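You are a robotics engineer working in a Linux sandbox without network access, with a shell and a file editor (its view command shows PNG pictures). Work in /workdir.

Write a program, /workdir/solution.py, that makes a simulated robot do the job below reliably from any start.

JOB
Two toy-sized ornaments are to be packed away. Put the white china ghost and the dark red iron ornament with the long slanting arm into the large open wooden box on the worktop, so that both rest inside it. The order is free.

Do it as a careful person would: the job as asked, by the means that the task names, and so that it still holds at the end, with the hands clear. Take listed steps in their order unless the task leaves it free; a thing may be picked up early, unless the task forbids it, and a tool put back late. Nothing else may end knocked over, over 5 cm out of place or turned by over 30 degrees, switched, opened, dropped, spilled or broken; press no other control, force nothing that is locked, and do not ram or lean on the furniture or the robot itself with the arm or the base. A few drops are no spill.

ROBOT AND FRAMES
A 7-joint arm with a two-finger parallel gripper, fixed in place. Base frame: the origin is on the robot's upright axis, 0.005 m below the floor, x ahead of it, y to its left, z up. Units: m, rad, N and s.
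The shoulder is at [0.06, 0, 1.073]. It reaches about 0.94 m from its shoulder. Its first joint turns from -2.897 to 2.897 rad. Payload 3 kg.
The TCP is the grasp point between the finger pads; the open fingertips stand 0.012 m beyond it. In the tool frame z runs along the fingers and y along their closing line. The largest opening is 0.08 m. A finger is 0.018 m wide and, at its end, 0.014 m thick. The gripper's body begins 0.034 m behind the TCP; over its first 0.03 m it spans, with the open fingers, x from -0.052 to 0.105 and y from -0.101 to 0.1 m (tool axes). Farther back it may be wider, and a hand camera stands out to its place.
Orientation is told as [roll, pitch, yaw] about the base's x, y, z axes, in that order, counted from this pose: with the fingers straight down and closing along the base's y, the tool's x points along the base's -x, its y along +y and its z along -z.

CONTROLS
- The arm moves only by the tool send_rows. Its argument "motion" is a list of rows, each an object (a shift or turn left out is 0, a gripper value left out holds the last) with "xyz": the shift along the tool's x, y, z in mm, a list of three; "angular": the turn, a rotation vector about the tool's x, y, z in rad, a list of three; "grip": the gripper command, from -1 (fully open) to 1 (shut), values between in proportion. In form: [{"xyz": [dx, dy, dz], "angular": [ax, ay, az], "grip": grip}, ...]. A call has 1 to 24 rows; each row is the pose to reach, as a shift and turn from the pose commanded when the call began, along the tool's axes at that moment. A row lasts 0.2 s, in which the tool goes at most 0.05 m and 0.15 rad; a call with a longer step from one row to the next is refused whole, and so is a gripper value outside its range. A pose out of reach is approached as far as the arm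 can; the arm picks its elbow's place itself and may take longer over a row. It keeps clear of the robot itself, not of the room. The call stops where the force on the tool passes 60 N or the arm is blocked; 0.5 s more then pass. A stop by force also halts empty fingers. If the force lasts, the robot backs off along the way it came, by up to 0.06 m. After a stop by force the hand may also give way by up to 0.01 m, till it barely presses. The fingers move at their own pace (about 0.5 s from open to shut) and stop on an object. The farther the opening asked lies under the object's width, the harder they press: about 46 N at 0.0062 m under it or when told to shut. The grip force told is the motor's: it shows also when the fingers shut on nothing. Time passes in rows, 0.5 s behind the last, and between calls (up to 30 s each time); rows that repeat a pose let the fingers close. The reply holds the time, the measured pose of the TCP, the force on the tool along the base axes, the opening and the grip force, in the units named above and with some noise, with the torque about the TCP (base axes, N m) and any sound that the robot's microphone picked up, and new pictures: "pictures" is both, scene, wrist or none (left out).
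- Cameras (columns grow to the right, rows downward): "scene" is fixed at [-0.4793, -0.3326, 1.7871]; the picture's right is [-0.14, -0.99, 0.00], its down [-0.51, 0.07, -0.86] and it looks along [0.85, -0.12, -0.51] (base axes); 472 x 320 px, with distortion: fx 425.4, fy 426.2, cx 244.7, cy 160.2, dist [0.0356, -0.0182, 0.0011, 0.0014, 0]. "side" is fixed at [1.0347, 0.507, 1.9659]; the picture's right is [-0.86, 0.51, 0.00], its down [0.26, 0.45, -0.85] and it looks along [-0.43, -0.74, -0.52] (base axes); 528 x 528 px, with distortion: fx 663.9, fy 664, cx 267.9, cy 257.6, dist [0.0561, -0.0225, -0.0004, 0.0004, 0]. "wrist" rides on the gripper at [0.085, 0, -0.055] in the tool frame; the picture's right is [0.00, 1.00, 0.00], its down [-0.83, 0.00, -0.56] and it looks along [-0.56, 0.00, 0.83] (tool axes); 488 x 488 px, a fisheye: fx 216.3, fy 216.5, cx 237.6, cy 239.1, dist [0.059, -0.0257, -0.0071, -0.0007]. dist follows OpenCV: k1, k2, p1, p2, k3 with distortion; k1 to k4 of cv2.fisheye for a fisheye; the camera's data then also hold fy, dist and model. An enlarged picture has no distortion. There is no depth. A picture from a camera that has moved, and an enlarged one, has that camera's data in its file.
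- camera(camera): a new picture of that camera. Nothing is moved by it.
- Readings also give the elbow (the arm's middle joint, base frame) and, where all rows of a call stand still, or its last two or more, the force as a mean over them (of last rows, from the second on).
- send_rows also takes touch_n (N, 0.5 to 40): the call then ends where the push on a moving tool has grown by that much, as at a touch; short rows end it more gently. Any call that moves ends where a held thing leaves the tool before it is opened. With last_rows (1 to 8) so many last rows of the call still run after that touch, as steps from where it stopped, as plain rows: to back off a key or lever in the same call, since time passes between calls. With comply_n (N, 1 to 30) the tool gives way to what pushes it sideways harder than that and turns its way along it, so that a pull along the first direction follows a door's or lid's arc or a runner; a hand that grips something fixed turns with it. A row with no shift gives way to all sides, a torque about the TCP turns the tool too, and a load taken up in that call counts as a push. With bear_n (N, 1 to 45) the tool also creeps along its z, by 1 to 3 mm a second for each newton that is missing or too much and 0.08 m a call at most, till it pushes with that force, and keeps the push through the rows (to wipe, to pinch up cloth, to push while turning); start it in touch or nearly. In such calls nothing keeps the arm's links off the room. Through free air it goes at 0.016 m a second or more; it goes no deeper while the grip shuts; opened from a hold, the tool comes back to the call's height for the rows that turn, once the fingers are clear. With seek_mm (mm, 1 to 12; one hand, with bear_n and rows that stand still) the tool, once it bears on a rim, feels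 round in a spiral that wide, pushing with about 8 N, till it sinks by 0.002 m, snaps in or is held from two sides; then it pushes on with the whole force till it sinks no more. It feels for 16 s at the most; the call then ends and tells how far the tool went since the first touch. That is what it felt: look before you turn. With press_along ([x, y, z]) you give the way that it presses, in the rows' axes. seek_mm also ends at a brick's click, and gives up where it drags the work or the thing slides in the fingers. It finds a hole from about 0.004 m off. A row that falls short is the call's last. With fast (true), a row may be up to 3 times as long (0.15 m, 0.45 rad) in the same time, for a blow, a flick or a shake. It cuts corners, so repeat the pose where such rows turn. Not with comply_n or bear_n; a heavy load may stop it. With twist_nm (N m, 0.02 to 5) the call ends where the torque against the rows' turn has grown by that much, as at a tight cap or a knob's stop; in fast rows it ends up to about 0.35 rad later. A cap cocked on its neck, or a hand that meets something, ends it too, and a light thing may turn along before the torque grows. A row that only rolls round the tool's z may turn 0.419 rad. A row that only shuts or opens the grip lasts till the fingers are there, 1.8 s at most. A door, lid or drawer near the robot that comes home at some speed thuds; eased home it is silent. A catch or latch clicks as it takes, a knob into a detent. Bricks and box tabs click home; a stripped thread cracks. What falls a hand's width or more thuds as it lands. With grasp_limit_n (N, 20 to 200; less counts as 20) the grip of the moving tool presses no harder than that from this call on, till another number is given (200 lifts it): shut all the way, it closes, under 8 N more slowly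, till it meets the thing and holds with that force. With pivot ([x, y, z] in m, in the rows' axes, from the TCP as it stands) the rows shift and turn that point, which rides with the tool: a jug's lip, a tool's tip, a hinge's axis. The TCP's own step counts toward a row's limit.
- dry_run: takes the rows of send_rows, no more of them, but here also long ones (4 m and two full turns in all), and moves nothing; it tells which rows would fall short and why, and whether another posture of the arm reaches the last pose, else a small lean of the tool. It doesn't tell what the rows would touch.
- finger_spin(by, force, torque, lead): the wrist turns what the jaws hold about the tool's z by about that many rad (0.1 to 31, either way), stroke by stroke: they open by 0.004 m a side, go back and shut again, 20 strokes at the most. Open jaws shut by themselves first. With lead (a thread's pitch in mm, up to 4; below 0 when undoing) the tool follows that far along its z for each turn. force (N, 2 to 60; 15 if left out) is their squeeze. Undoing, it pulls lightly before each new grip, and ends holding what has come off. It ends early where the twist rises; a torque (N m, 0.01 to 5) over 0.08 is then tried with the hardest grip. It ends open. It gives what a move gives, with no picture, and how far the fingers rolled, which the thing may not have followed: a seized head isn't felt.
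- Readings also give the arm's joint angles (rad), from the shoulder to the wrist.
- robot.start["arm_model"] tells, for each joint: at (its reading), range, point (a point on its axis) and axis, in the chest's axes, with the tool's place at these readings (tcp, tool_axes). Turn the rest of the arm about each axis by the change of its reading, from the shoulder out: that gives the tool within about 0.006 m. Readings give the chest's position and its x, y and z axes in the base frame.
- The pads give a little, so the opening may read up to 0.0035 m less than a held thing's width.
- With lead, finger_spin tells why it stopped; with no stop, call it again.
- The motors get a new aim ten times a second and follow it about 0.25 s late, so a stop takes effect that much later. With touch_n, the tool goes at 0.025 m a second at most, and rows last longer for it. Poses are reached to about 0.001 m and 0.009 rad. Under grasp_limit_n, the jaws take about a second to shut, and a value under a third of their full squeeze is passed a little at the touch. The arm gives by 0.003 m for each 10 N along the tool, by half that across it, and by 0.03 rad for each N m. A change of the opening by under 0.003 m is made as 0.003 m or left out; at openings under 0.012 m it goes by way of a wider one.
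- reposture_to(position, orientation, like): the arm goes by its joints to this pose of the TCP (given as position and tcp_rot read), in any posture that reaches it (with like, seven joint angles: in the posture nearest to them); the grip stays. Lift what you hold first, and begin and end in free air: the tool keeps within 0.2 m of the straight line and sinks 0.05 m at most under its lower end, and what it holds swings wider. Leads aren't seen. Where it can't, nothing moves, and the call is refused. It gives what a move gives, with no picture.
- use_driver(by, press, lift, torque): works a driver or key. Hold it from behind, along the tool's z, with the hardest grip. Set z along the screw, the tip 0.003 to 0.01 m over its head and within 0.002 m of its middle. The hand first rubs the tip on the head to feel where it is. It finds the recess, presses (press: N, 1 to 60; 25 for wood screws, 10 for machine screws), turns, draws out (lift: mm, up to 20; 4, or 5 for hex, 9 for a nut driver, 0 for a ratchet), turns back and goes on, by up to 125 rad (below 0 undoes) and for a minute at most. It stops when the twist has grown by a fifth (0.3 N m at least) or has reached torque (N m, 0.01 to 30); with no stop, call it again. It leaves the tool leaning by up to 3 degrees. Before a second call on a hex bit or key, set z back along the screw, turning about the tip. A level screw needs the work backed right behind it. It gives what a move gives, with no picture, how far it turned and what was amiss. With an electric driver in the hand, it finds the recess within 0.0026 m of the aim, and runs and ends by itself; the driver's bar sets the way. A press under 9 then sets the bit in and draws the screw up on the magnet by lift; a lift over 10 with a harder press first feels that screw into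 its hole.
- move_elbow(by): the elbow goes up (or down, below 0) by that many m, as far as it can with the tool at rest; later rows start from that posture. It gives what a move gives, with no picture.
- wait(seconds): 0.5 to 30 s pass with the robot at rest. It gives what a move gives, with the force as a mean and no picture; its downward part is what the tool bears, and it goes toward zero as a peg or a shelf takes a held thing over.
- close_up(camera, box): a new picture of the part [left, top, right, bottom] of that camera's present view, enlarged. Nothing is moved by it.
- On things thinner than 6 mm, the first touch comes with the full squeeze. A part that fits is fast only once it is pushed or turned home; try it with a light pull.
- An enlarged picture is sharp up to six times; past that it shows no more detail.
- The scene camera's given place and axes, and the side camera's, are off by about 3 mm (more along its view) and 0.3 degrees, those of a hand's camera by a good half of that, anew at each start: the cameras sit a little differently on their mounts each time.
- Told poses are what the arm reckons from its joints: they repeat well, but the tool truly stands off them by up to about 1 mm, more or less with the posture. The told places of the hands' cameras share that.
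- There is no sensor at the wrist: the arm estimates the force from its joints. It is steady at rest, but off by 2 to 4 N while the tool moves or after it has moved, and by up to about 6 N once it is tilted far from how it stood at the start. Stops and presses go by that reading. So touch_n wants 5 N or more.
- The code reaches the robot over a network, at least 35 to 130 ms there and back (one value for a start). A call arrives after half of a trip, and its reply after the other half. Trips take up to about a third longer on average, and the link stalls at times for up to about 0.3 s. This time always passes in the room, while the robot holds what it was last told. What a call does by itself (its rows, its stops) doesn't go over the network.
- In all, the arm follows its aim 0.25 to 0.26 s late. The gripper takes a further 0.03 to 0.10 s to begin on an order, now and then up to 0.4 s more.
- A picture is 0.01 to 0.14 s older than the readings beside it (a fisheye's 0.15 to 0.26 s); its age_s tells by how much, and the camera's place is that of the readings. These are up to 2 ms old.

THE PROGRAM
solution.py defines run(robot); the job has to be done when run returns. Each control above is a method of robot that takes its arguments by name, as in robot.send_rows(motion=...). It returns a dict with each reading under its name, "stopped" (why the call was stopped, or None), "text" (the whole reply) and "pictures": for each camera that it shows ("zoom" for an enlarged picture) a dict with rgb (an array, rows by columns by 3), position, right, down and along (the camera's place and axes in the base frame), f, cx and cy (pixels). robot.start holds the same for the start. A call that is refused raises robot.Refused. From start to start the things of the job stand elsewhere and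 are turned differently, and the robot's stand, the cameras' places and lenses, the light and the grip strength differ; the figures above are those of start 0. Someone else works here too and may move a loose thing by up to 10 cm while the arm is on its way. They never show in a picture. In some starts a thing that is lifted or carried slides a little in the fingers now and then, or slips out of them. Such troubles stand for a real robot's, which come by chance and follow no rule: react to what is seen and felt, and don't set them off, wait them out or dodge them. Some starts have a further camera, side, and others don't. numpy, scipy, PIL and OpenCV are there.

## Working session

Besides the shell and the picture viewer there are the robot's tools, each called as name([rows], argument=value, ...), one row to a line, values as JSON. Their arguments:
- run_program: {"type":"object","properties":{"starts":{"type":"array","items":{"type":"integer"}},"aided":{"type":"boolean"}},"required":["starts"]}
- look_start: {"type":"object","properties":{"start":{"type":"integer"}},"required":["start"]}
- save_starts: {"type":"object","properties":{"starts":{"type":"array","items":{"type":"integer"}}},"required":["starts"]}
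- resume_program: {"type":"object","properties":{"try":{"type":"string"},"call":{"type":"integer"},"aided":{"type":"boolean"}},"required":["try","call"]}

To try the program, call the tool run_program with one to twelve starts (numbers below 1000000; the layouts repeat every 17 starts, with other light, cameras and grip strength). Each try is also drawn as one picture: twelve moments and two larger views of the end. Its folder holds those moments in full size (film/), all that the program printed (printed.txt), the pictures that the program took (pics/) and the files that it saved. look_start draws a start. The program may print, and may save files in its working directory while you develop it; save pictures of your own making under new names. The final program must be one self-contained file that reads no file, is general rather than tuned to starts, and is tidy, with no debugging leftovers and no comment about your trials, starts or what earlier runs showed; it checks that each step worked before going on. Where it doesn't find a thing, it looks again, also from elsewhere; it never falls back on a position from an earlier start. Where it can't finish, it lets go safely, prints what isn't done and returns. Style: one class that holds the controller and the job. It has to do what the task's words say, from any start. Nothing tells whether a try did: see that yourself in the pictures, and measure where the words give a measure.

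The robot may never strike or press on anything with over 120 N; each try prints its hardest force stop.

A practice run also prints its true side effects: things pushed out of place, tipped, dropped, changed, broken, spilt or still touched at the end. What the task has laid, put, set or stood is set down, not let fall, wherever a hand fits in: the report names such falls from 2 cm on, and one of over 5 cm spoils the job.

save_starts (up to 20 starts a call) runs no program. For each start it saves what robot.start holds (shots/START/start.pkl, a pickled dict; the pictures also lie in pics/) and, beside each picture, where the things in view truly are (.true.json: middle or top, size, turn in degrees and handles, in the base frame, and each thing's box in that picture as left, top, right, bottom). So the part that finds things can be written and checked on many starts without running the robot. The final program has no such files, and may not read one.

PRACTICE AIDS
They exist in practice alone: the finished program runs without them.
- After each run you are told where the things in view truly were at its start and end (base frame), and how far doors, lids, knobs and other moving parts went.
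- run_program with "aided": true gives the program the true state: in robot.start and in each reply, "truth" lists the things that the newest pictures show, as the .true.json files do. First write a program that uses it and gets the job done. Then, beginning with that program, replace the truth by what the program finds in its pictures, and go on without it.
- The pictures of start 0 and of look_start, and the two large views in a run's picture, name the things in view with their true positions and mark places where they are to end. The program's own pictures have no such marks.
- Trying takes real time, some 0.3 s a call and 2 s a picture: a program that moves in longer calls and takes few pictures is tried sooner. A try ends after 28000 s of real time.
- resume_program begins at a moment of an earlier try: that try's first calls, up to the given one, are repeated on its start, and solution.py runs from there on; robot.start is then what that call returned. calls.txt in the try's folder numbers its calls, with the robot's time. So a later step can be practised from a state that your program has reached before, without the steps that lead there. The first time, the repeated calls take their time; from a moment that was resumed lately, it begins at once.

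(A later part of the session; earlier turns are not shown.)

run_program(starts=[0,1,2,3,4,5], aided=true)

```text
start 0: the program ran to its end; ended at 145 s after 101 calls; force stops 0; side effects: none; picture: runs/008_start0/film.png
truly, at the start (base frame, m): china ghost ornament middle [0.15, -0.729, 1.286], turned -160.0 degrees; fruit crate middle [0.643, -0.44, 0.96], turned -44.0 degrees; antique stirrer ornament middle [0.426, -0.643, 0.969], turned -174.0 degrees
truly, at the end (base frame, m): china ghost ornament middle [0.785, -0.485, 0.989], turned -98.0 degrees; fruit crate middle [0.643, -0.44, 0.96], turned -44.0 degrees; antique stirrer ornament middle [0.575, -0.383, 0.978], turned -81.0 degrees; iron spider ornament middle [0.522, -0.63, 1.505], turned -48.0 degrees; driftwood ornament middle [0.836, -0.419, 1.622], turned -48.0 degrees
truly, parts that move: microwave door turns from 0 (shut) to 100 (open) degrees: 0 at the start, 0 to 0 on the way, 0 at the end; cutlery chest top drawer slides from 0 (shut) to 360 (open) mm: 57.8 at the start, 57.8 to 57.8 on the way, 57.8 at the end; baking cupboard right drawer slides from 0 (shut) to 360 (open) mm: 53.6 at the start, 53.6 to 53.6 on the way, 53.6 at the end; microwave timer dial turns from 0 (shut) to 240 (open) degrees: 0 at the start, 0 to 0 on the way, 0 at the end; microwave turntable turns from 0 (shut) to 360 (open) degrees: 0 at the start, 0 to 0 on the way, 0 at the end
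the iron slipped out of the fingers; trying again
the ghost slipped out of the fingers; trying again
Both ornaments rest in the box.

start 1: the program ran to its end; ended at 142 s after 98 calls; force stops 0; side effects: none; picture: runs/008_start1/film.png
truly, at the start (base frame, m): china ghost ornament middle [0.54, -0.421, 1.281], turned -66.0 degrees; fruit crate middle [0.545, 0.155, 0.955], turned -69.0 degrees; antique stirrer ornament middle [0.58, -0.195, 0.964], turned -86.0 degrees; iron spider ornament middle [0.696, -0.066, 1.5], turned 4.0 degrees; little wooden tray middle [0.569, -0.405, 1.225], turned -86.0 degrees; birch cone ornament middle [0.75, -0.263, 1.635], turned 4.0 degrees
truly, at the end (base frame, m): china ghost ornament middle [0.522, 0.288, 0.984], turned 60.0 degrees; fruit crate middle [0.545, 0.155, 0.955], turned -69.0 degrees; antique stirrer ornament middle [0.582, 0.034, 0.973], turned -54.0 degrees; iron spider ornament middle [0.696, -0.066, 1.5], turned 4.0 degrees; driftwood ornament middle [0.721, 0.312, 1.616], turned 4.0 degrees
truly, parts that move: cutlery chest top drawer slides from 0 (shut) to 360 (open) mm: 0 at the start, 0 to 0 on the way, 0 at the end; microwave door turns from 0 (shut) to 100 (open) degrees: 0 at the start, 0 to 0 on the way, 0 at the end; cutlery chest second drawer slides from 0 (shut) to 360 (open) mm: 0 at the start, 0 to 0 on the way, 0 at the end; pan cupboard drawer slides from 0 (shut) to 360 (open) mm: 0 at the start, 0 to 0 on the way, 0 at the end; baking cupboard right drawer slides from 0 (shut) to 360 (open) mm: 0 at the start, 0 to 0 on the way, 0 at the end; microwave timer dial turns from 0 (shut) to 240 (open) degrees: 0 at the start, 0 to 0 on the way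, 0 at the end; microwave turntable turns from 0 (shut) to 360 (open) degrees: 0 at the start, 0 to 0 on the way, 0 at the end
the iron slipped out of the fingers; trying again
Both ornaments rest in the box.

start 2: the program ran to its end; ended at 100 s after 66 calls; force stops 0; side effects: none; picture: runs/008_start2/film.png
truly, at the start (base frame, m): china ghost ornament middle [0.692, 0.179, 1.28], turned -58.0 degrees; fruit crate middle [0.353, 0.636, 0.954], turned 111.0 degrees; antique stirrer ornament middle [0.608, 0.403, 0.963], turned -55.0 degrees
truly, at the end (base frame, m): china ghost ornament middle [0.311, 0.763, 0.983], turned -2.0 degrees; fruit crate middle [0.353, 0.636, 0.954], turned 111.0 degrees; antique stirrer ornament middle [0.387, 0.547, 0.972], turned -41.0 degrees; iron spider ornament middle [0.541, 0.508, 1.499], turned 44.0 degrees
truly, parts that move: microwave door turns from 0 (shut) to 100 (open) degrees: 0 at the start, 0 to 0 on the way, 0 at the end; cutlery chest top drawer slides from 0 (shut) to 360 (open) mm: 0 at the start, 0 to 0 on the way, 0 at the end; microwave turntable turns from 0 (shut) to 360 (open) degrees: 0 at the start, 0 to 0 on the way, 0 at the end
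Both ornaments rest in the box.

start 3: the program ran to its end; ended at 103 s after 71 calls; force stops 0; side effects: none; picture: runs/008_start3/film.png
truly, at the start (base frame, m): china ghost ornament middle [0.518, 0.319, 1.286], turned 93.0 degrees; fruit crate middle [0.251, 0.67, 0.96], turned -36.0 degrees; antique stirrer ornament middle [0.236, 0.297, 0.969], turned 118.0 degrees; iron spider ornament middle [0.34, 0.608, 1.505], turned 51.0 degrees; little wooden tray middle [0.505, 0.285, 1.23], turned -39.0 degrees; birch cone ornament middle [0.522, 0.515, 1.64], turned 51.0 degrees
truly, at the end (base frame, m): china ghost ornament middle [0.245, 0.601, 0.989], turned -176.0 degrees; fruit crate middle [0.251, 0.671, 0.96], turned -36.0 degrees; antique stirrer ornament middle [0.307, 0.695, 0.978], turned -115.0 degrees; iron spider ornament middle [0.34, 0.608, 1.505], turned 51.0 degrees; little wooden tray middle [0.505, 0.285, 1.23], turned -39.0 degrees; cutlery chest top drawer middle [0.239, 0.432, 0.771], slid to 0.0 (shut 0.0, open 0.36)
truly, parts that move: microwave door turns from 0 (shut) to 100 (open) degrees: 0 at the start, 0 to 0 on the way, 0 at the end; cutlery chest top drawer slides from 0 (shut) to 360 (open) mm: 0 at the start, 0 to 0 on the way, 0 at the end; cutlery chest second drawer slides from 0 (shut) to 360 (open) mm: 0 at the start, 0 to 0 on the way, 0 at the end; baking cupboard right drawer slides from 0 (shut) to 360 (open) mm: 55 at the start, 55 to 55 on the way, 55 at the end; microwave turntable turns from 0 (shut) to 360 (open) degrees: 0 at the start, 0 to 0 on the way, 0 at the end
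Both ornaments rest in the box.

start 4: the program ran to its end; ended at 96 s after 65 calls; force stops 0; side effects: none; picture: runs/008_start4/film.png
truly, at the start (base frame, m): china ghost ornament middle [0.724, -0.185, 1.282], turned -5.0 degrees; fruit crate middle [0.663, 0.388, 0.956], turned 22.0 degrees; antique stirrer ornament middle [0.591, 0.054, 0.965], turned -116.0 degrees
truly, at the end (base frame, m): china ghost ornament middle [0.741, 0.527, 0.985], turned 79.0 degrees; fruit crate middle [0.663, 0.388, 0.956], turned 22.0 degrees; antique stirrer ornament middle [0.6, 0.338, 0.974], turned -130.0 degrees; driftwood ornament middle [0.827, 0.492, 1.618], turned 6.0 degrees; iron spider ornament middle [0.815, 0.114, 1.501], turned 6.0 degrees
truly, parts that move: cutlery chest top drawer slides from 0 (shut) to 360 (open) mm: 0 at the start, 0 to 0 on the way, 0 at the end; microwave door turns from 0 (shut) to 100 (open) degrees: 0 at the start, 0 to 0 on the way, 0 at the end; cutlery chest second drawer slides from 0 (shut) to 360 (open) mm: 0 at the start, 0 to 0 on the way, 0 at the end; baking cupboard right drawer slides from 0 (shut) to 360 (open) mm: 64 at the start, 64 to 64 on the way, 64 at the end; microwave turntable turns from 0 (shut) to 360 (open) degrees: 0 at the start, 0 to 0 on the way, 0 at the end
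Both ornaments rest in the box.

start 5: the program ran to its end; ended at 102 s after 71 calls; force stops 0; side effects: none; picture: runs/008_start5/film.png
truly, at the start (base frame, m): china ghost ornament middle [0.648, 0.491, 1.284], turned 177.0 degrees; fruit crate middle [0.1, 0.481, 0.958], turned -61.0 degrees; antique stirrer ornament middle [0.45, 0.535, 0.968], turned -2.0 degrees; iron spider ornament middle [0.325, 0.654, 1.504], turned 87.0 degrees
truly, at the end (base frame, m): china ghost ornament middle [-0.023, 0.559, 0.987], turned -60.0 degrees; fruit crate middle [0.1, 0.481, 0.958], turned -61.0 degrees; antique stirrer ornament middle [0.143, 0.368, 0.977], turned -74.0 degrees; little wooden tray middle [0.648, 0.489, 1.228], turned -3.0 degrees; iron spider ornament middle [0.325, 0.654, 1.504], turned 87.0 degrees
truly, parts that move: microwave door turns from 0 (shut) to 100 (open) degrees: 0 at the start, 0 to 0 on the way, 0 at the end; microwave turntable turns from 0 (shut) to 360 (open) degrees: 0 at the start, 0 to 0 on the way, 0 at the end
Both ornaments rest in the box.
```

```bash
cd /workdir; cut -c1-190 runs/008_start0/log.txt; grep -h -E "LOOK|PICK|PUT|!!" runs/008_start1/log.txt | cut -c1-190
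```

```text
3.8 call   [0.318, -0.209, 1.413] F [0.7, 0.6, 1.1] w 0.08 0.0 0.004 
4.9 call   [0.296, -0.311, 1.379] F [1.4, 0.5, 0.9] w 0.08 0.1 0.009 
6.3 call   [0.259, -0.404, 1.308] F [1.0, -0.2, 1.3] w 0.08 0.1 0.004 
7.4 call   [0.259, -0.403, 1.308] F [1.0, -0.4, 1.1] w 0.08 0.1   mean force: [0.92, -0.35, 1.19]
  LOOK 0: iron q0.88 v1.0 e[1, -6, -7] tilt 0/0 | ghost q0.91 v0.7 e[-20, -82, -7] tilt 0/0 | box e[-2, -2, -7] tilt 0/0
PICK iron
10.4 call   [0.299, -0.441, 1.269] F [0.5, -0.5, 1.4] w 0.08 0.0 0.006 
11.8 call   [0.34, -0.498, 1.146] F [-0.7, 0.5, 0.5] w 0.08 0.1 0.039 
13.5 call   [0.413, -0.633, 1.089] F [0.0, 1.1, 0.4] w 0.08 0.1 0.023 
14.6 call   [0.413, -0.632, 1.089] F [0.1, 0.2, 0.2] w 0.08 0.0   mean force: [0.06, 0.21, 0.28]
  LOOK 1: iron q0.94 v1.0 e[-1, -1, -7] tilt 0/0 | ghost q0.00 v0.0 e[0, 0, 0] tilt 0/0 | box e[-2, -2, -7] tilt 0/0
16.2 call 3  [0.418, -0.636, 1.06] F [0.3, 0.2, 1.5] w 0.08 0.1  
19.4 call 13 10 [0.426, -0.646, 1.001] F [1.2, 0.4, 0.8] w 0.08 0.0  
20.5 call   [0.426, -0.646, 1.001] F [1.4, 0.4, 0.7] w 0.08 0.1   mean force: [1.44, 0.41, 0.72]
  LOOK 2: iron q0.87 v0.9 e[-4, 27, -7] tilt 0/0 | ghost q0.00 v0.0 e[0, 0, 0] tilt 0/0 | box e[-2, -2, -7] tilt 0/0
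23.1 call 5  [0.426, -0.646, 1.001] F [-0.3, 3.4, 4.0] w 0.0267 46.1   mean force: [1.51, 0.41, 0.88]
   !! the iron slipped out of the fingers
24.8 call 5  [0.426, -0.646, 1.046] F [1.3, 0.2, 2.1] w 0.0 31.8  stopped in row 5: the held thing left the tool; the commanded pose is now the measured one stopped in row 5: the held thing 
26.0 call 1  [0.426, -0.646, 1.046] F [1.3, 0.2, 1.9] w 0.0798 0.1   mean force: [1.34, 0.2, 1.97]
27.5 call   [0.353, -0.586, 1.124] F [1.1, -0.3, 0.5] w 0.0798 0.1 0.035 
28.9 call   [0.357, -0.556, 1.144] F [2.3, 0.2, 0.4] w 0.0798 0.0 0.011 
30.2 call   [0.314, -0.511, 1.219] F [1.1, 0.2, -0.5] w 0.0798 0.0 0.101 
31.4 call   [0.314, -0.512, 1.218] F [1.1, 0.1, 0.1] w 0.0798 0.1   mean force: [1.1, 0.06, 0.11]
  LOOK 3: iron q0.90 v1.0 e[2, 1, -7] tilt 0/0 | ghost q0.00 v0.0 e[0, 0, 0] tilt 0/0 | box e[2, 5, -7] tilt 0/0
PICK iron
34.9 call   [0.369, -0.532, 1.114] F [1.8, -0.5, 1.1] w 0.0798 0.1 0.028 
36.3 call   [0.403, -0.581, 1.113] F [1.7, 0.5, -0.2] w 0.0798 0.0 0.024 
37.5 call   [0.413, -0.636, 1.089] F [0.5, -0.5, 0.8] w 0.0798 0.0 0.038 
38.6 call   [0.413, -0.636, 1.089] F [0.6, -0.8, 0.6] w 0.0798 0.1   mean force: [0.54, -0.76, 0.63]
  LOOK 4: iron q0.93 v1.0 e[-1, -2, -7] tilt 0/0 | ghost q0.00 v0.0 e[0, 0, 0] tilt 0/0 | box e[2, 5, -7] tilt 0/0
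40.2 call 3  [0.417, -0.641, 1.06] F [1.4, 1.4, 0.9] w 0.0798 0.1  
43.1 call 12 10 [0.426, -0.65, 1.001] F [1.1, -0.1, 1.4] w 0.0798 0.1  
44.2 call   [0.426, -0.65, 1.001] F [1.1, -0.2, 1.2] w 0.0798 0.0   mean force: [1.05, -0.17, 1.25]
  LOOK 5: iron q0.88 v0.9 e[-5, 30, -7] tilt 0/0 | ghost q0.00 v0.0 e[0, 0, 0] tilt 0/0 | box e[2, 5, -7] tilt 0/0
47.0 call 5  [0.426, -0.65, 1.001] F [0.6, -1.1, 1.3] w 0.0267 45.6   mean force: [1.24, -0.27, 1.42]
48.6 call 5  [0.426, -0.65, 1.046] F [1.6, 0.1, -2.7] w 0.0267 45.7  
PUT iron
50.4 call   [0.411, -0.546, 1.118] F [2.0, 0.3, -2.1] w 0.0267 45.3 0.003 
51.7 call   [0.477, -0.46, 1.135] F [1.0, 0.5, -2.8] w 0.0266 45.5 0.003 
53.7 call   [0.578, -0.374, 1.114] F [2.1, -0.2, -3.2] w 0.0266 45.7 0.002 
54.8 call   [0.578, -0.374, 1.114] F [2.0, -0.3, -3.1] w 0.0266 45.4   mean force: [2.04, -0.26, -3.11]
  LOOK 6: iron q0.90 v1.0 e[-3, 2, -10] tilt 7/0 | ghost q0.00 v0.0 e[0, 0, 0] tilt 0/0 | box e[-3, -2, -7] tilt 0/0
57.0 call 2  [0.574, -0.38, 1.125] F [0.6, -0.1, -2.8] w 0.0266 45.6  
59.2 call 8  [0.572, -0.381, 1.04] F [2.2, 0.1, -2.4] w 0.0266 45.7  
62.9 call 21 5 [0.572, -0.382, 1.015] F [1.2, -0.9, -1.1] w 0.0266 45.4  stopped in row 16: the force on the tool changed by as much as was asked; the commanded pose now lies on the row's li
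64.5 call 3  [0.573, -0.381, 1.015] F [1.4, -1.3, 2.0] w 0.08 0.0   mean force: [1.23, -0.99, 1.25]
66.7 call 8  [0.549, -0.396, 1.1] F [1.3, 0.7, -0.4] w 0.08 0.0  
67.8 call   [0.55, -0.396, 1.101] F [1.2, 0.6, -0.5] w 0.08 0.1   mean force: [1.28, 0.72, -0.37]
  LOOK 7: iron q0.91 v1.0 e[1, -1, -6] tilt 0/0 | ghost q0.00 v0.0 e[0, 0, 0] tilt 0/0 | box e[-2, -1, -7] tilt 0/0
PICK ghost
71.0 call   [0.371, -0.501, 1.153] F [0.7, 0.6, 0.2] w 0.08 0.1 0.005 
72.6 call   [0.306, -0.539, 1.278] F [0.8, -0.7, 1.3] w 0.08 0.2 0.012 
74.4 call   [0.135, -0.674, 1.393] F [1.2, 1.7, 1.5] w 0.08 0.0 0.119 
75.6 call   [0.136, -0.674, 1.393] F [1.1, 1.7, 1.8] w 0.08 0.0   mean force: [1.15, 1.56, 1.83]
  LOOK 8: iron q0.00 v0.0 e[0, 0, 0] tilt 0/0 | ghost q0.90 v1.0 e[1, -14, -7] tilt 0/0 | box e[-2, -1, -7] tilt 0/0
77.1 call 3  [0.14, -0.693, 1.37] F [-0.4, 1.8, 2.3] w 0.08 0.0  
80.2 call 12 10 [0.15, -0.729, 1.324] F [-0.3, 1.1, 2.6] w 0.08 0.0  
81.2 call   [0.15, -0.729, 1.324] F [-0.4, 1.1, 2.5] w 0.08 0.2   mean force: [-0.4, 1.06, 2.4]
  LOOK 9: iron q0.00 v0.0 e[0, 0, 0] tilt 0/0 | ghost q0.89 v1.0 e[-2, -11, -7] tilt 0/0 | box e[-2, -1, -7] tilt 0/0
84.0 call 5  [0.15, -0.729, 1.324] F [-0.4, 1.2, 2.4] w 0.0414 45.6   mean force: [-0.36, 1.1, 2.4]
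   !! the ghost slipped out of the fingers
85.6 call 5  [0.151, -0.728, 1.368] F [0.2, 1.0, 1.8] w 0.0 33.6  stopped in row 5: the held thing left the tool; the commanded pose is now the measured one stopped in row 5: the held thing 
86.8 call 1  [0.151, -0.728, 1.368] F [-0.1, 1.2, 1.9] w 0.0799 0.1   mean force: [0.02, 1.19, 1.84]
88.4 call   [0.112, -0.666, 1.312] F [0.1, -1.1, 0.7] w 0.0799 0.0 0.022 
90.5 call   [0.104, -0.587, 1.256] F [2.3, -0.5, 2.1] w 0.0799 0.1 0.061 
91.9 call   [0.118, -0.49, 1.202] F [0.6, 0.0, 1.4] w 0.0799 0.1 0.006 
93.0 call   [0.118, -0.49, 1.203] F [1.2, 0.6, 1.5] w 0.0799 0.1   mean force: [1.19, 0.47, 1.56]
  LOOK 10: iron q0.78 v0.9 e[-2, -4, -6] tilt 0/0 | ghost None | box e[7, -3, -7] tilt 0/0
PICK ghost
95.8 call   [0.108, -0.568, 1.267] F [1.2, -0.1, 2.3] w 0.0799 0.0 0.009 
97.2 call   [0.109, -0.633, 1.332] F [0.4, 0.9, 1.4] w 0.0799 0.1 0.025 
98.5 call   [0.125, -0.685, 1.393] F [-0.6, 0.5, 1.1] w 0.0799 0.0 0.042 
99.6 call   [0.126, -0.685, 1.393] F [0.4, 0.3, 1.8] w 0.0799 0.1   mean force: [0.23, 0.33, 1.82]
  LOOK 11: iron q0.00 v0.0 e[0, 0, 0] tilt 0/0 | ghost q0.91 v1.0 e[-1, -3, -7] tilt 0/0 | box e[7, -3, -7] tilt 0/0
101.2 call 3  [0.134, -0.7, 1.37] F [-0.1, 0.8, 3.6] w 0.0799 0.0  
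104.4 call 13 10 [0.154, -0.734, 1.322] F [0.1, 1.0, 2.8] w 0.0799 0.1  
105.5 call   [0.154, -0.734, 1.322] F [0.1, 0.9, 2.8] w 0.0799 0.1   mean force: [0.15, 0.88, 2.83]
  LOOK 12: iron q0.00 v0.0 e[0, 0, 0] tilt 0/0 | ghost q0.90 v1.0 e[-1, -4, -7] tilt 0/0 | box e[7, -3, -7] tilt 0/0
108.0 call 5  [0.154, -0.734, 1.322] F [-0.1, 1.0, 2.9] w 0.0418 45.4   mean force: [0.11, 0.96, 2.79]
109.6 call 5  [0.155, -0.734, 1.367] F [0.9, 0.4, 0.5] w 0.0418 44.5  
PUT ghost
111.4 call   [0.227, -0.643, 1.375] F [0.0, -0.4, 1.6] w 0.0418 45.2 0.048 
112.8 call   [0.305, -0.525, 1.358] F [1.4, -0.1, 0.8] w 0.0418 44.5 0.023 
114.5 call   [0.437, -0.58, 1.126] F [0.7, -0.3, -0.2] w 0.0418 44.5 0.003 
116.6 call   [0.578, -0.567, 1.137] F [0.8, 0.4, 0.0] w 0.0418 44.9 0.053 
118.0 call   [0.714, -0.507, 1.13] F [0.2, 0.0, 0.7] w 0.0405 39.5 0.014 
119.1 call   [0.714, -0.507, 1.13] F [-0.1, -0.1, 1.1] w 0.0405 38.7   mean force: [-0.01, -0.02, 1.07]
  LOOK 13: iron q0.00 v0.0 e[0, 0, 0] tilt 0/0 | ghost q0.92 v1.0 e[9, 1, -3] tilt 12/1 | box e[7, -3, -7] tilt 0/0
121.7 call   [0.731, -0.499, 1.132] F [0.3, 1.2, 0.6] w 0.0405 39.7 0.005 
122.6 call   [0.747, -0.491, 1.134] F [0.2, 0.4, 0.1] w 0.0405 39.0 0.005 
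123.5 call   [0.76, -0.485, 1.135] F [0.0, 0.0, 0.2] w 0.0405 39.1 0.004 
124.6 call   [0.76, -0.485, 1.135] F [0.1, -0.1, 0.1] w 0.0405 39.1   mean force: [0.07, -0.03, 0.14]
  LOOK 14: iron q0.00 v0.0 e[0, 0, 0] tilt 0/0 | ghost q0.91 v1.0 e[12, 0, 0] tilt 5/13 | box e[7, -3, -7] tilt 0/0
126.1 call 2  [0.754, -0.484, 1.132] F [1.1, 0.5, 1.2] w 0.0405 39.4  
128.3 call 8  [0.755, -0.484, 1.047] F [1.9, 0.6, 0.4] w 0.0405 39.4  
130.5 call 21 5 [0.755, -0.484, 1.037] F [1.1, 1.0, 2.5] w 0.0405 39.7  stopped in row 8: the force on the tool changed by as much as was asked; the commanded pose now lies on the row's line
132.3 call 3  [0.755, -0.484, 1.037] F [1.0, 0.9, 2.0] w 0.08 0.1   mean force: [1.14, 0.98, 2.08]
134.5 call 8  [0.68, -0.484, 1.086] F [2.4, -0.2, 1.0] w 0.08 0.2  
135.6 call   [0.68, -0.484, 1.086] F [2.4, -0.2, 1.1] w 0.08 0.0   mean force: [2.36, -0.2, 1.05]
  LOOK 15: iron q0.70 v0.1 e[0, 0, 0] tilt 0/0 | ghost q0.59 v1.0 e[49, 4, -6] tilt 0/0 | box e[7, -3, -7] tilt 0/0
138.1 call   [0.668, -0.358, 1.152] F [2.1, -0.6, -0.2] w 0.08 0.1 0.08 
139.4 call   [0.666, -0.344, 1.157] F [2.2, 0.1, 0.7] w 0.08 0.1 0.074 
140.7 call   [0.657, -0.344, 1.166] F [2.9, 0.0, 0.4] w 0.08 0.1 0.07 
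142.0 call   [0.628, -0.342, 1.189] F [1.0, -0.3, 0.7] w 0.08 0.1 0.1 
143.3 call   [0.594, -0.347, 1.22] F [1.3, 0.3, -0.7] w 0.08 0.1 0.055 
144.4 call   [0.594, -0.347, 1.22] F [1.3, 0.1, -1.0] w 0.08 0.1   mean force: [1.35, 0.18, -0.9]
  LOOK 16: iron q0.96 v1.0 e[-2, -3, -6] tilt 0/0 | ghost q0.93 v1.0 e[0, -4, -6] tilt 0/0 | box e[-5, -1, -7] tilt 0/0
  LOOK 0: iron q0.76 v0.9 e[5, -12, -5] tilt 0/0 | ghost q0.59 v0.7 e[0, -76, -43] tilt 99/0 | box e[-2, -1, -5] tilt 0/0
PICK iron
  LOOK 1: iron q0.88 v1.0 e[2, -6, -5] tilt 0/0 | ghost q0.00 v0.0 e[0, 0, 0] tilt 0/0 | box e[-2, -1, -5] tilt 0/0
  LOOK 2: iron q0.82 v0.9 e[2, -7, -5] tilt 0/0 | ghost q0.00 v0.0 e[0, 0, 0] tilt 0/0 | box e[-2, -1, -5] tilt 0/0
   !! the iron slipped out of the fingers
  LOOK 3: iron q0.83 v1.0 e[0, -1, -5] tilt 0/0 | ghost q0.00 v0.0 e[0, 0, 0] tilt 0/0 | box e[-3, 1, -5] tilt 0/0
PICK iron
  LOOK 4: iron q0.83 v1.0 e[3, -8, -5] tilt 0/0 | ghost q0.00 v0.0 e[0, 0, 0] tilt 0/0 | box e[-3, 1, -5] tilt 0/0
  LOOK 5: iron q0.78 v0.9 e[3, -11, -5] tilt 0/0 | ghost q0.00 v0.0 e[0, 0, 0] tilt 0/0 | box e[-3, 1, -5] tilt 0/0
PUT iron
  LOOK 6: iron q0.71 v0.9 e[13, -17, -34] tilt 5/13 | ghost q0.00 v0.0 e[0, 0, 0] tilt 0/0 | box e[-3, 1, -5] tilt 0/0
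  LOOK 7: iron q0.72 v0.9 e[7, -2, -13] tilt 5/11 | ghost q0.00 v0.0 e[0, 0, 0] tilt 0/0 | box e[-3, 1, -5] tilt 0/0
  LOOK 8: iron q0.88 v1.0 e[6, -6, -4] tilt 0/0 | ghost q0.00 v0.0 e[0, 0, 0] tilt 0/0 | box e[-3, 1, -5] tilt 0/0
PICK ghost
  LOOK 9: iron q0.00 v0.0 e[0, 0, 0] tilt 0/0 | ghost q0.86 v1.0 e[10, -12, -5] tilt 0/0 | box e[-3, 1, -5] tilt 0/0
  LOOK 10: iron q0.00 v0.0 e[0, 0, 0] tilt 0/0 | ghost q0.89 v1.0 e[12, -13, -5] tilt 0/0 | box e[-3, 1, -5] tilt 0/0
PUT ghost
  LOOK 11: iron q0.00 v0.0 e[0, 0, 0] tilt 0/0 | ghost q0.86 v1.0 e[4, 15, -7] tilt 25/4 | box e[-3, 1, -5] tilt 0/0
  LOOK 12: iron q0.00 v0.0 e[0, 0, 0] tilt 0/0 | ghost q0.60 v1.0 e[0, 32, -17] tilt 17/21 | box e[-3, 1, -5] tilt 0/0
  LOOK 13: iron q0.00 v0.0 e[0, 0, 0] tilt 0/0 | ghost q0.81 v1.0 e[0, 15, -4] tilt 13/4 | box e[-3, 1, -5] tilt 0/0
  LOOK 14: iron q0.00 v0.0 e[0, 0, 0] tilt 0/0 | ghost q0.65 v1.0 e[0, 21, -5] tilt 0/17 | box e[-3, 1, -5] tilt 0/0
  LOOK 15: iron q0.00 v0.0 e[0, 0, 0] tilt 0/0 | ghost q0.77 v0.6 e[-8, 28, -42] tilt 99/0 | box e[-3, 1, -5] tilt 0/0
  LOOK 16: iron q0.82 v1.0 e[1, 1, -4] tilt 0/0 | ghost q0.78 v0.6 e[-89, -329, -52] tilt 99/0 | box e[2, 2, -5] tilt 0/0
```

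View /workdir/runs/008_start0/film.png

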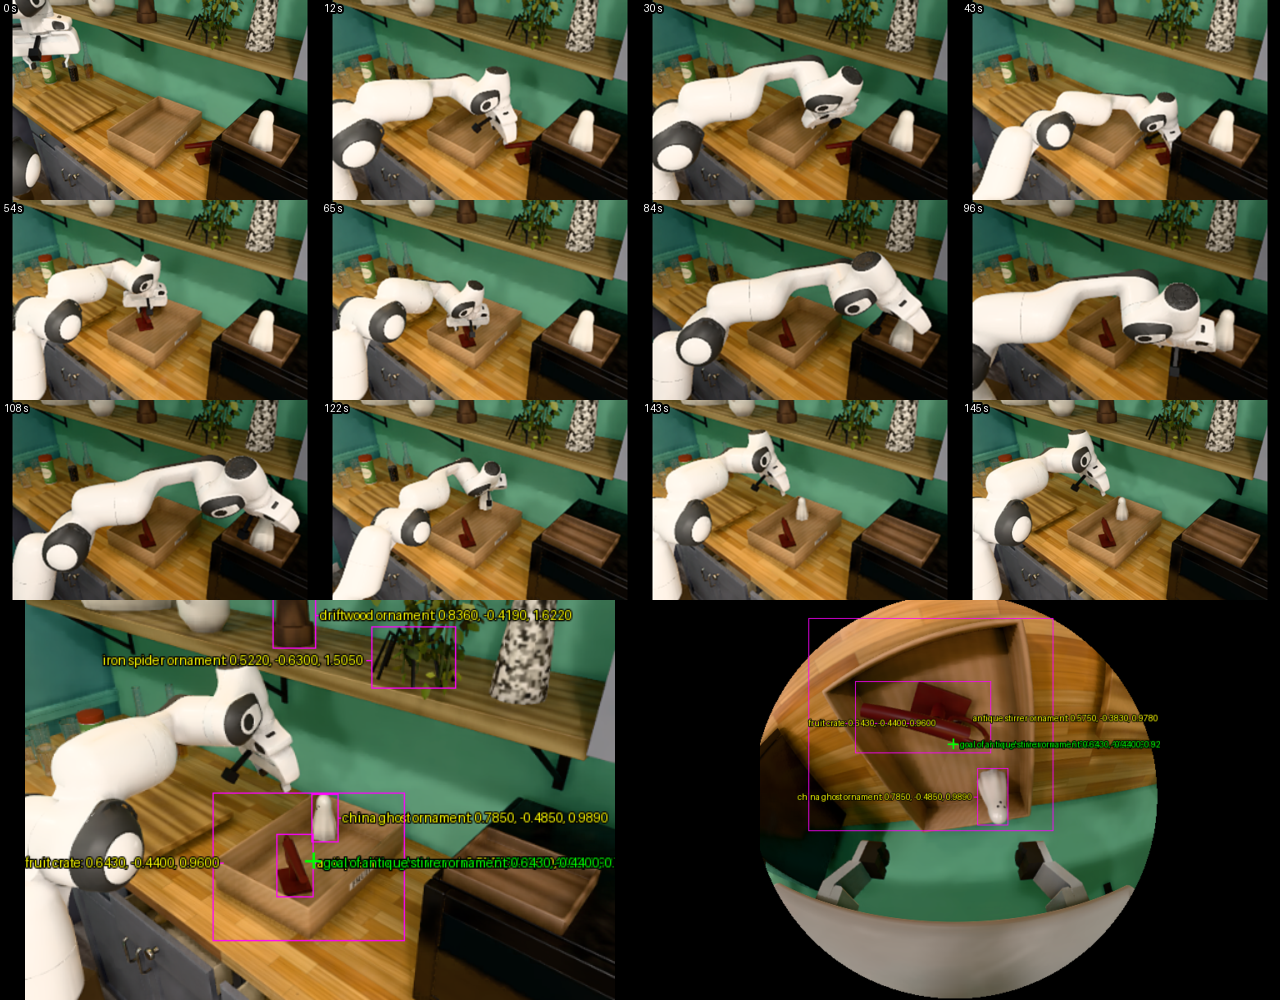

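run_program(starts=[6,7,8,9,10,11,12,13,14,15,16], aided=true)

```text
start 6: the program ran to its end; ended at 92 s after 56 calls; force stops 0; side effects: none; picture: runs/009_start6/film.png
truly, at the start (base frame, m): china ghost ornament middle [0.645, 0.233, 1.272], turned -23.0 degrees; fruit crate middle [0.166, 0.565, 0.946], turned 175.0 degrees; antique stirrer ornament middle [0.511, 0.354, 0.955], turned -55.0 degrees; iron spider ornament middle [0.49, 0.519, 1.491], turned 49.0 degrees; little wooden tray middle [0.638, 0.188, 1.216], turned -41.0 degrees
truly, at the end (base frame, m): china ghost ornament middle [0.074, 0.635, 0.975], turned 60.0 degrees; fruit crate middle [0.166, 0.565, 0.946], turned 175.0 degrees; antique stirrer ornament middle [0.291, 0.556, 0.964], turned -31.0 degrees; driftwood ornament middle [0.242, 0.806, 1.608], turned 49.0 degrees; iron spider ornament middle [0.49, 0.519, 1.491], turned 49.0 degrees
truly, parts that move: cutlery chest top drawer slides from 0 (shut) to 360 (open) mm: 0 at the start, 0 to 0 on the way, 0 at the end; microwave door turns from 0 (shut) to 100 (open) degrees: 0 at the start, 0 to 0 on the way, 0 at the end; cutlery chest second drawer slides from 0 (shut) to 360 (open) mm: 0 at the start, 0 to 0 on the way, 0 at the end; baking cupboard right drawer slides from 0 (shut) to 360 (open) mm: 0 at the start, 0 to 0 on the way, 0 at the end; microwave turntable turns from 0 (shut) to 360 (open) degrees: 0 at the start, 0 to 0 on the way, 0 at the end
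Both ornaments rest in the box.

start 7: the program ran to its end; ended at 119 s after 77 calls; force stops 0; side effects: none; picture: runs/009_start7/film.png
truly, at the start (base frame, m): china ghost ornament middle [0.664, 0.251, 1.284], turned -97.0 degrees; fruit crate middle [0.361, 0.675, 0.958], turned 11.0 degrees; antique stirrer ornament middle [0.325, 0.232, 0.968], turned -129.0 degrees; iron spider ornament middle [0.531, 0.559, 1.504], turned 44.0 degrees
truly, at the end (base frame, m): china ghost ornament middle [0.304, 0.628, 0.987], turned 1.0 degrees; fruit crate middle [0.361, 0.675, 0.958], turned 11.0 degrees; antique stirrer ornament middle [0.442, 0.693, 0.977], turned 35.0 degrees; iron spider ornament middle [0.531, 0.559, 1.504], turned 44.0 degrees; driftwood ornament middle [0.308, 0.865, 1.62], turned 44.0 degrees
truly, parts that move: cutlery chest top drawer slides from 0 (shut) to 360 (open) mm: 0 at the start, 0 to 0 on the way, 0 at the end; microwave door turns from 0 (shut) to 100 (open) degrees: 0 at the start, 0 to 0 on the way, 0 at the end; cutlery chest second drawer slides from 0 (shut) to 360 (open) mm: 0 at the start, 0 to 0 on the way, 0 at the end; baking cupboard right drawer slides from 0 (shut) to 360 (open) mm: 0 at the start, 0 to 0 on the way, 0 at the end; microwave turntable turns from 0 (shut) to 360 (open) degrees: 0 at the start, 0 to 0 on the way, 0 at the end; pan cupboard drawer slides from 0 (shut) to 360 (open) mm: 0 at the start, 0 to 0 on the way, 0 at the end
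the ghost slipped out of the fingers; trying again
Both ornaments rest in the box.

start 8: the program ran to its end; ended at 103 s after 65 calls; force stops 0; side effects: none; picture: runs/009_start8/film.png
truly, at the start (base frame, m): china ghost ornament middle [0.692, -0.318, 1.286], turned -70.0 degrees; fruit crate middle [0.647, 0.299, 0.96], turned -56.0 degrees; antique stirrer ornament middle [0.481, -0.124, 0.969], turned 169.0 degrees; little wooden tray middle [0.681, -0.297, 1.23], turned -85.0 degrees
truly, at the end (base frame, m): china ghost ornament middle [0.717, 0.324, 0.989], turned -1.0 degrees; fruit crate middle [0.647, 0.299, 0.96], turned -56.0 degrees; antique stirrer ornament middle [0.594, 0.376, 0.978], turned -86.0 degrees; iron spider ornament middle [0.799, 0.045, 1.505], turned 5.0 degrees
truly, parts that move: microwave door turns from 0 (shut) to 100 (open) degrees: 0 at the start, 0 to 0 on the way, 0 at the end; cutlery chest top drawer slides from 0 (shut) to 360 (open) mm: 0 at the start, 0 to 0 on the way, 0 at the end; pan cupboard drawer slides from 0 (shut) to 360 (open) mm: 58.2 at the start, 58.2 to 58.2 on the way, 58.2 at the end; cutlery chest second drawer slides from 0 (shut) to 360 (open) mm: 0 at the start, 0 to 0 on the way, 0 at the end; baking cupboard right drawer slides from 0 (shut) to 360 (open) mm: 0 at the start, 0 to 0 on the way, 0 at the end; microwave turntable turns from 0 (shut) to 360 (open) degrees: 0 at the start, 0 to 0 on the way, 0 at the end; microwave timer dial turns from 0 (shut) to 240 (open) degrees: 0 at the start, 0 to 0 on the way, 0 at the end
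Both ornaments rest in the box.

start 9: the program ran to its end; ended at 91 s after 60 calls; force stops 0; side effects: none; picture: runs/009_start9/film.png
truly, at the start (base frame, m): china ghost ornament middle [0.655, 0.16, 1.286], turned -61.0 degrees; fruit crate middle [0.323, 0.646, 0.96], turned 168.0 degrees; antique stirrer ornament middle [0.521, 0.36, 0.969], turned 146.0 degrees; iron spider ornament middle [0.556, 0.488, 1.505], turned 40.0 degrees
truly, at the end (base frame, m): china ghost ornament middle [0.358, 0.672, 0.989], turned -15.0 degrees; fruit crate middle [0.323, 0.646, 0.96], turned 168.0 degrees; antique stirrer ornament middle [0.232, 0.665, 0.978], turned -154.0 degrees; driftwood ornament middle [0.355, 0.809, 1.622], turned 40.0 degrees; iron spider ornament middle [0.556, 0.488, 1.505], turned 40.0 degrees
truly, parts that move: cutlery chest top drawer slides from 0 (shut) to 360 (open) mm: 0 at the start, 0 to 0 on the way, 0 at the end; microwave door turns from 0 (shut) to 100 (open) degrees: 0 at the start, 0 to 0 on the way, 0 at the end; cutlery chest second drawer slides from 0 (shut) to 360 (open) mm: 0 at the start, 0 to 0 on the way, 0 at the end; baking cupboard right drawer slides from 0 (shut) to 360 (open) mm: 0 at the start, 0 to 0 on the way, 0 at the end; microwave turntable turns from 0 (shut) to 360 (open) degrees: 0 at the start, 0 to 0 on the way, 0 at the end
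Both ornaments rest in the box.

start 10: the program ran to its end; ended at 146 s after 97 calls; force stops 0; side effects: none; picture: runs/009_start10/film.png
truly, at the start (base frame, m): china ghost ornament middle [0.275, -0.63, 1.276], turned 153.0 degrees; fruit crate middle [0.791, -0.327, 0.95], turned -130.0 degrees; antique stirrer ornament middle [0.44, -0.265, 0.96], turned -56.0 degrees; little wooden tray middle [0.28, -0.631, 1.22], turned -129.0 degrees; microwave door middle [0.153, -0.637, 1.061], turned to 0.0 degrees (shut 0.0, open 100.0)
truly, at the end (base frame, m): china ghost ornament middle [0.904, -0.221, 0.979], turned 179.0 degrees; fruit crate middle [0.791, -0.327, 0.95], turned -130.0 degrees; antique stirrer ornament middle [0.716, -0.428, 0.969], turned 68.0 degrees; iron spider ornament middle [0.603, -0.466, 1.496], turned -39.0 degrees; driftwood ornament middle [0.878, -0.205, 1.612], turned -39.0 degrees
truly, parts that move: microwave door turns from 0 (shut) to 100 (open) degrees: 0 at the start, 0 to 0 on the way, 0 at the end; cutlery chest top drawer slides from 0 (shut) to 360 (open) mm: 0 at the start, 0 to 0 on the way, 0 at the end; baking cupboard right drawer slides from 0 (shut) to 360 (open) mm: 0 at the start, 0 to 0 on the way, 0 at the end; cutlery chest second drawer slides from 0 (shut) to 360 (open) mm: 0 at the start, 0 to 0 on the way, 0 at the end; microwave turntable turns from 0 (shut) to 360 (open) degrees: 0 at the start, 0 to 0 on the way, -0 at the end
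the hand touched something on its way to the iron; trying again
the iron needs another grasp; trying again
the iron slipped out of the fingers; trying again
Both ornaments rest in the box.

start 11: the program ran to its end; ended at 104 s after 68 calls; force stops 0; side effects: none; picture: runs/009_start11/film.png
truly, at the start (base frame, m): china ghost ornament middle [0.601, 0.36, 1.29], turned -94.0 degrees; fruit crate middle [0.252, 0.786, 0.964], turned -36.0 degrees; antique stirrer ornament middle [0.332, 0.355, 0.973], turned 44.0 degrees
truly, at the end (base frame, m): china ghost ornament middle [0.191, 0.916, 0.993], turned -35.0 degrees; fruit crate middle [0.252, 0.786, 0.964], turned -36.0 degrees; antique stirrer ornament middle [0.33, 0.737, 0.982], turned 119.0 degrees; iron spider ornament middle [0.48, 0.693, 1.509], turned 39.0 degrees
truly, parts that move: microwave door turns from 0 (shut) to 100 (open) degrees: 0 at the start, 0 to 0 on the way, 0 at the end; cutlery chest top drawer slides from 0 (shut) to 360 (open) mm: 62.1 at the start, 62.1 to 62.1 on the way, 62.1 at the end; pan cupboard drawer slides from 0 (shut) to 360 (open) mm: 0 at the start, 0 to 0 on the way, 0 at the end; cutlery chest second drawer slides from 0 (shut) to 360 (open) mm: 0 at the start, 0 to 0 on the way, 0 at the end; baking cupboard right drawer slides from 0 (shut) to 360 (open) mm: 0 at the start, 0 to 0 on the way, 0 at the end; microwave turntable turns from 0 (shut) to 360 (open) degrees: 0 at the start, 0 to 0 on the way, 0 at the end
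Both ornaments rest in the box.

start 12: the program ran to its end; ended at 99 s after 63 calls; force stops 0; side effects: none; picture: runs/009_start12/film.png
truly, at the start (base frame, m): china ghost ornament middle [0.678, 0.156, 1.272], turned 22.0 degrees; fruit crate middle [0.21, 0.607, 0.946], turned 49.0 degrees; antique stirrer ornament middle [0.478, 0.378, 0.956], turned -36.0 degrees
truly, at the end (base frame, m): china ghost ornament middle [0.252, 0.652, 0.975], turned 92.0 degrees; fruit crate middle [0.21, 0.607, 0.946], turned 49.0 degrees; antique stirrer ornament middle [0.139, 0.572, 0.965], turned 22.0 degrees; iron spider ornament middle [0.54, 0.537, 1.492], turned 46.0 degrees; driftwood ornament middle [0.305, 0.834, 1.608], turned 46.0 degrees
truly, parts that move: cutlery chest top drawer slides from 0 (shut) to 360 (open) mm: 0 at the start, 0 to 0 on the way, 0 at the end; microwave door turns from 0 (shut) to 100 (open) degrees: 0 at the start, 0 to 0 on the way, 0 at the end; cutlery chest second drawer slides from 0 (shut) to 360 (open) mm: 0 at the start, 0 to 0 on the way, 0 at the end; baking cupboard right drawer slides from 0 (shut) to 360 (open) mm: 29.9 at the start, 29.9 to 29.9 on the way, 29.9 at the end; microwave turntable turns from 0 (shut) to 360 (open) degrees: 0 at the start, 0 to 0 on the way, -0 at the end; microwave timer dial turns from 0 (shut) to 240 (open) degrees: 0 at the start, 0 to 0 on the way, 0 at the end
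Both ornaments rest in the box.

start 13: the program ran to its end; ended at 300 s after 209 calls; force stops 0; side effects: none; picture: runs/009_start13/film.png
truly, at the start (base frame, m): china ghost ornament middle [0.731, 0.075, 1.274], turned 110.0 degrees; fruit crate middle [0.32, 0.558, 0.948], turned -119.0 degrees; antique stirrer ornament middle [0.522, 0.113, 0.958], turned -57.0 degrees; iron spider ornament middle [0.619, 0.392, 1.493], turned 44.0 degrees
truly, at the end (base frame, m): china ghost ornament middle [0.731, 0.075, 1.274], turned 110.0 degrees; fruit crate middle [0.32, 0.558, 0.948], turned -119.0 degrees; antique stirrer ornament middle [0.399, 0.164, 0.926], turned 130.0 degrees; cutlery chest top drawer middle [0.496, 0.231, 0.759], slid to 0.0 (shut 0.0, open 0.36); little wooden tray middle [0.741, 0.05, 1.218], turned -46.0 degrees; microwave door middle [0.732, -0.076, 1.059], turned to 0.0 degrees (shut 0.0, open 100.0); cutlery chest second drawer middle [0.494, 0.228, 0.584], slid to 0.0 (shut 0.0, open 0.36)
truly, parts that move: cutlery chest top drawer slides from 0 (shut) to 360 (open) mm: 0 at the start, 0 to 0 on the way, 0 at the end; microwave door turns from 0 (shut) to 100 (open) degrees: 0 at the start, 0 to 0 on the way, 0 at the end; cutlery chest second drawer slides from 0 (shut) to 360 (open) mm: 0 at the start, 0 to 0 on the way, 0 at the end; baking cupboard right drawer slides from 0 (shut) to 360 (open) mm: 0 at the start, 0 to 0 on the way, 0 at the end
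the iron needs another grasp; trying again
the iron slipped out of the fingers; trying again
the iron slipped out of the fingers; trying again
the fingers did not close on the iron as they should; trying again
the fingers did not close on the iron as they should; trying again
the fingers did not close on the iron as they should; trying again
the fingers did not close on the iron as they should; trying again
the fingers did not close on the iron as they should; trying again
the fingers did not close on the iron as they should; trying again
the fingers did not close on the iron as they should; trying again
the fingers did not close on the iron as they should; trying again
the fingers did not close on the iron as they should; trying again
the fingers did not close on the iron as they should; trying again
the fingers did not close on the iron as they should; trying again
the fingers did not close on the iron as they should; trying again
Not done: iron, ghost

start 14: the program ran to its end; ended at 84 s after 58 calls; force stops 0; side effects: ghost ornament is still touched; picture: runs/009_start14/film.png
truly, at the start (base frame, m): china ghost ornament middle [0.653, 0.317, 1.28], turned -59.0 degrees; fruit crate middle [0.348, 0.734, 0.954], turned 152.0 degrees; antique stirrer ornament middle [0.424, 0.313, 0.963], turned -28.0 degrees; little wooden tray middle [0.675, 0.266, 1.224], turned -43.0 degrees
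truly, at the end (base frame, m): china ghost ornament middle [0.442, 0.769, 1.088], turned -13.0 degrees; fruit crate middle [0.348, 0.734, 0.954], turned 152.0 degrees; antique stirrer ornament middle [0.25, 0.737, 0.972], turned 101.0 degrees; iron spider ornament middle [0.536, 0.601, 1.499], turned 47.0 degrees
truly, parts that move: microwave door turns from 0 (shut) to 100 (open) degrees: 0 at the start, 0 to 0 on the way, 0 at the end; cutlery chest top drawer slides from 0 (shut) to 360 (open) mm: 0 at the start, 0 to 0 on the way, 0 at the end; cutlery chest second drawer slides from 0 (shut) to 360 (open) mm: 0 at the start, 0 to 0 on the way, 0 at the end; baking cupboard right drawer slides from 0 (shut) to 360 (open) mm: 0 at the start, 0 to 0 on the way, 0 at the end; microwave turntable turns from 0 (shut) to 360 (open) degrees: 0 at the start, 0 to 0 on the way, 0 at the end
no clear place for the ghost in the box; trying again
no clear place for the ghost in the box; trying again
no clear place for the ghost in the box; trying again
no clear place for the ghost in the box; trying again
no clear place for the ghost in the box; trying again
no clear place for the ghost in the box; trying again
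no clear place for the ghost in the box; trying again
no clear place for the ghost in the box; trying again
no clear place for the ghost in the box; trying again
no clear place for the ghost in the box; trying again
no clear place for the ghost in the box; trying again
no clear place for the ghost in the box; trying again
no clear place for the ghost in the box; trying again
no clear place for the ghost in the box; trying again
no clear place for the ghost in the box; trying again
Not done: ghost

start 15: the program ran to its end; ended at 100 s after 69 calls; force stops 0; side effects: none; picture: runs/009_start15/film.png
truly, at the start (base frame, m): china ghost ornament middle [0.648, 0.245, 1.277], turned 159.0 degrees; fruit crate middle [0.186, 0.701, 0.951], turned -145.0 degrees; antique stirrer ornament middle [0.459, 0.322, 0.961], turned 109.0 degrees; iron spider ornament middle [0.508, 0.547, 1.497], turned 48.0 degrees
truly, at the end (base frame, m): china ghost ornament middle [0.061, 0.726, 0.98], turned -143.0 degrees; fruit crate middle [0.186, 0.701, 0.951], turned -145.0 degrees; antique stirrer ornament middle [0.243, 0.731, 0.97], turned -96.0 degrees; driftwood ornament middle [0.263, 0.836, 1.613], turned 48.0 degrees
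truly, parts that move: cutlery chest top drawer slides from 0 (shut) to 360 (open) mm: 0 at the start, 0 to 0 on the way, 0 at the end; microwave door turns from 0 (shut) to 100 (open) degrees: 0 at the start, 0 to 0 on the way, 0 at the end; cutlery chest second drawer slides from 0 (shut) to 360 (open) mm: 44.1 at the start, 44.1 to 44.1 on the way, 44.1 at the end; baking cupboard right drawer slides from 0 (shut) to 360 (open) mm: 0 at the start, 0 to 0 on the way, 0 at the end; microwave turntable turns from 0 (shut) to 360 (open) degrees: 0 at the start, 0 to 0 on the way, 0 at the end
Both ornaments rest in the box.

start 16: the program ran to its end; ended at 107 s after 73 calls; force stops 0; side effects: none; picture: runs/009_start16/film.png
truly, at the start (base frame, m): china ghost ornament middle [0.573, -0.311, 1.281], turned -144.0 degrees; fruit crate middle [0.751, 0.338, 0.955], turned 175.0 degrees; antique stirrer ornament middle [0.576, 0.096, 0.964], turned 68.0 degrees; little wooden tray middle [0.595, -0.307, 1.225], turned -93.0 degrees; microwave door middle [0.496, -0.387, 1.066], turned to 0.0 degrees (shut 0.0, open 100.0); birch cone ornament middle [0.791, -0.187, 1.635], turned -3.0 degrees; halloween skull ornament middle [0.674, -0.541, 1.281], turned -63.0 degrees; iron spider ornament middle [0.761, 0.015, 1.5], turned -3.0 degrees
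truly, at the end (base frame, m): china ghost ornament middle [0.846, 0.351, 0.984], turned -109.0 degrees; fruit crate middle [0.751, 0.338, 0.955], turned 175.0 degrees; antique stirrer ornament middle [0.669, 0.356, 0.973], turned -36.0 degrees; driftwood ornament middle [0.831, 0.387, 1.617], turned -3.0 degrees; iron spider ornament middle [0.761, 0.015, 1.5], turned -3.0 degrees
truly, parts that move: microwave door turns from 0 (shut) to 100 (open) degrees: 0 at the start, 0 to 0 on the way, 0 at the end; cutlery chest top drawer slides from 0 (shut) to 360 (open) mm: 0 at the start, 0 to 0 on the way, 0 at the end; baking cupboard right drawer slides from 0 (shut) to 360 (open) mm: 0 at the start, 0 to 0 on the way, 0 at the end; cutlery chest second drawer slides from 0 (shut) to 360 (open) mm: 0 at the start, 0 to 0 on the way, 0 at the end; microwave turntable turns from 0 (shut) to 360 (open) degrees: 0 at the start, 0 to 0 on the way, -0 at the end
Both ornaments rest in the box.
```

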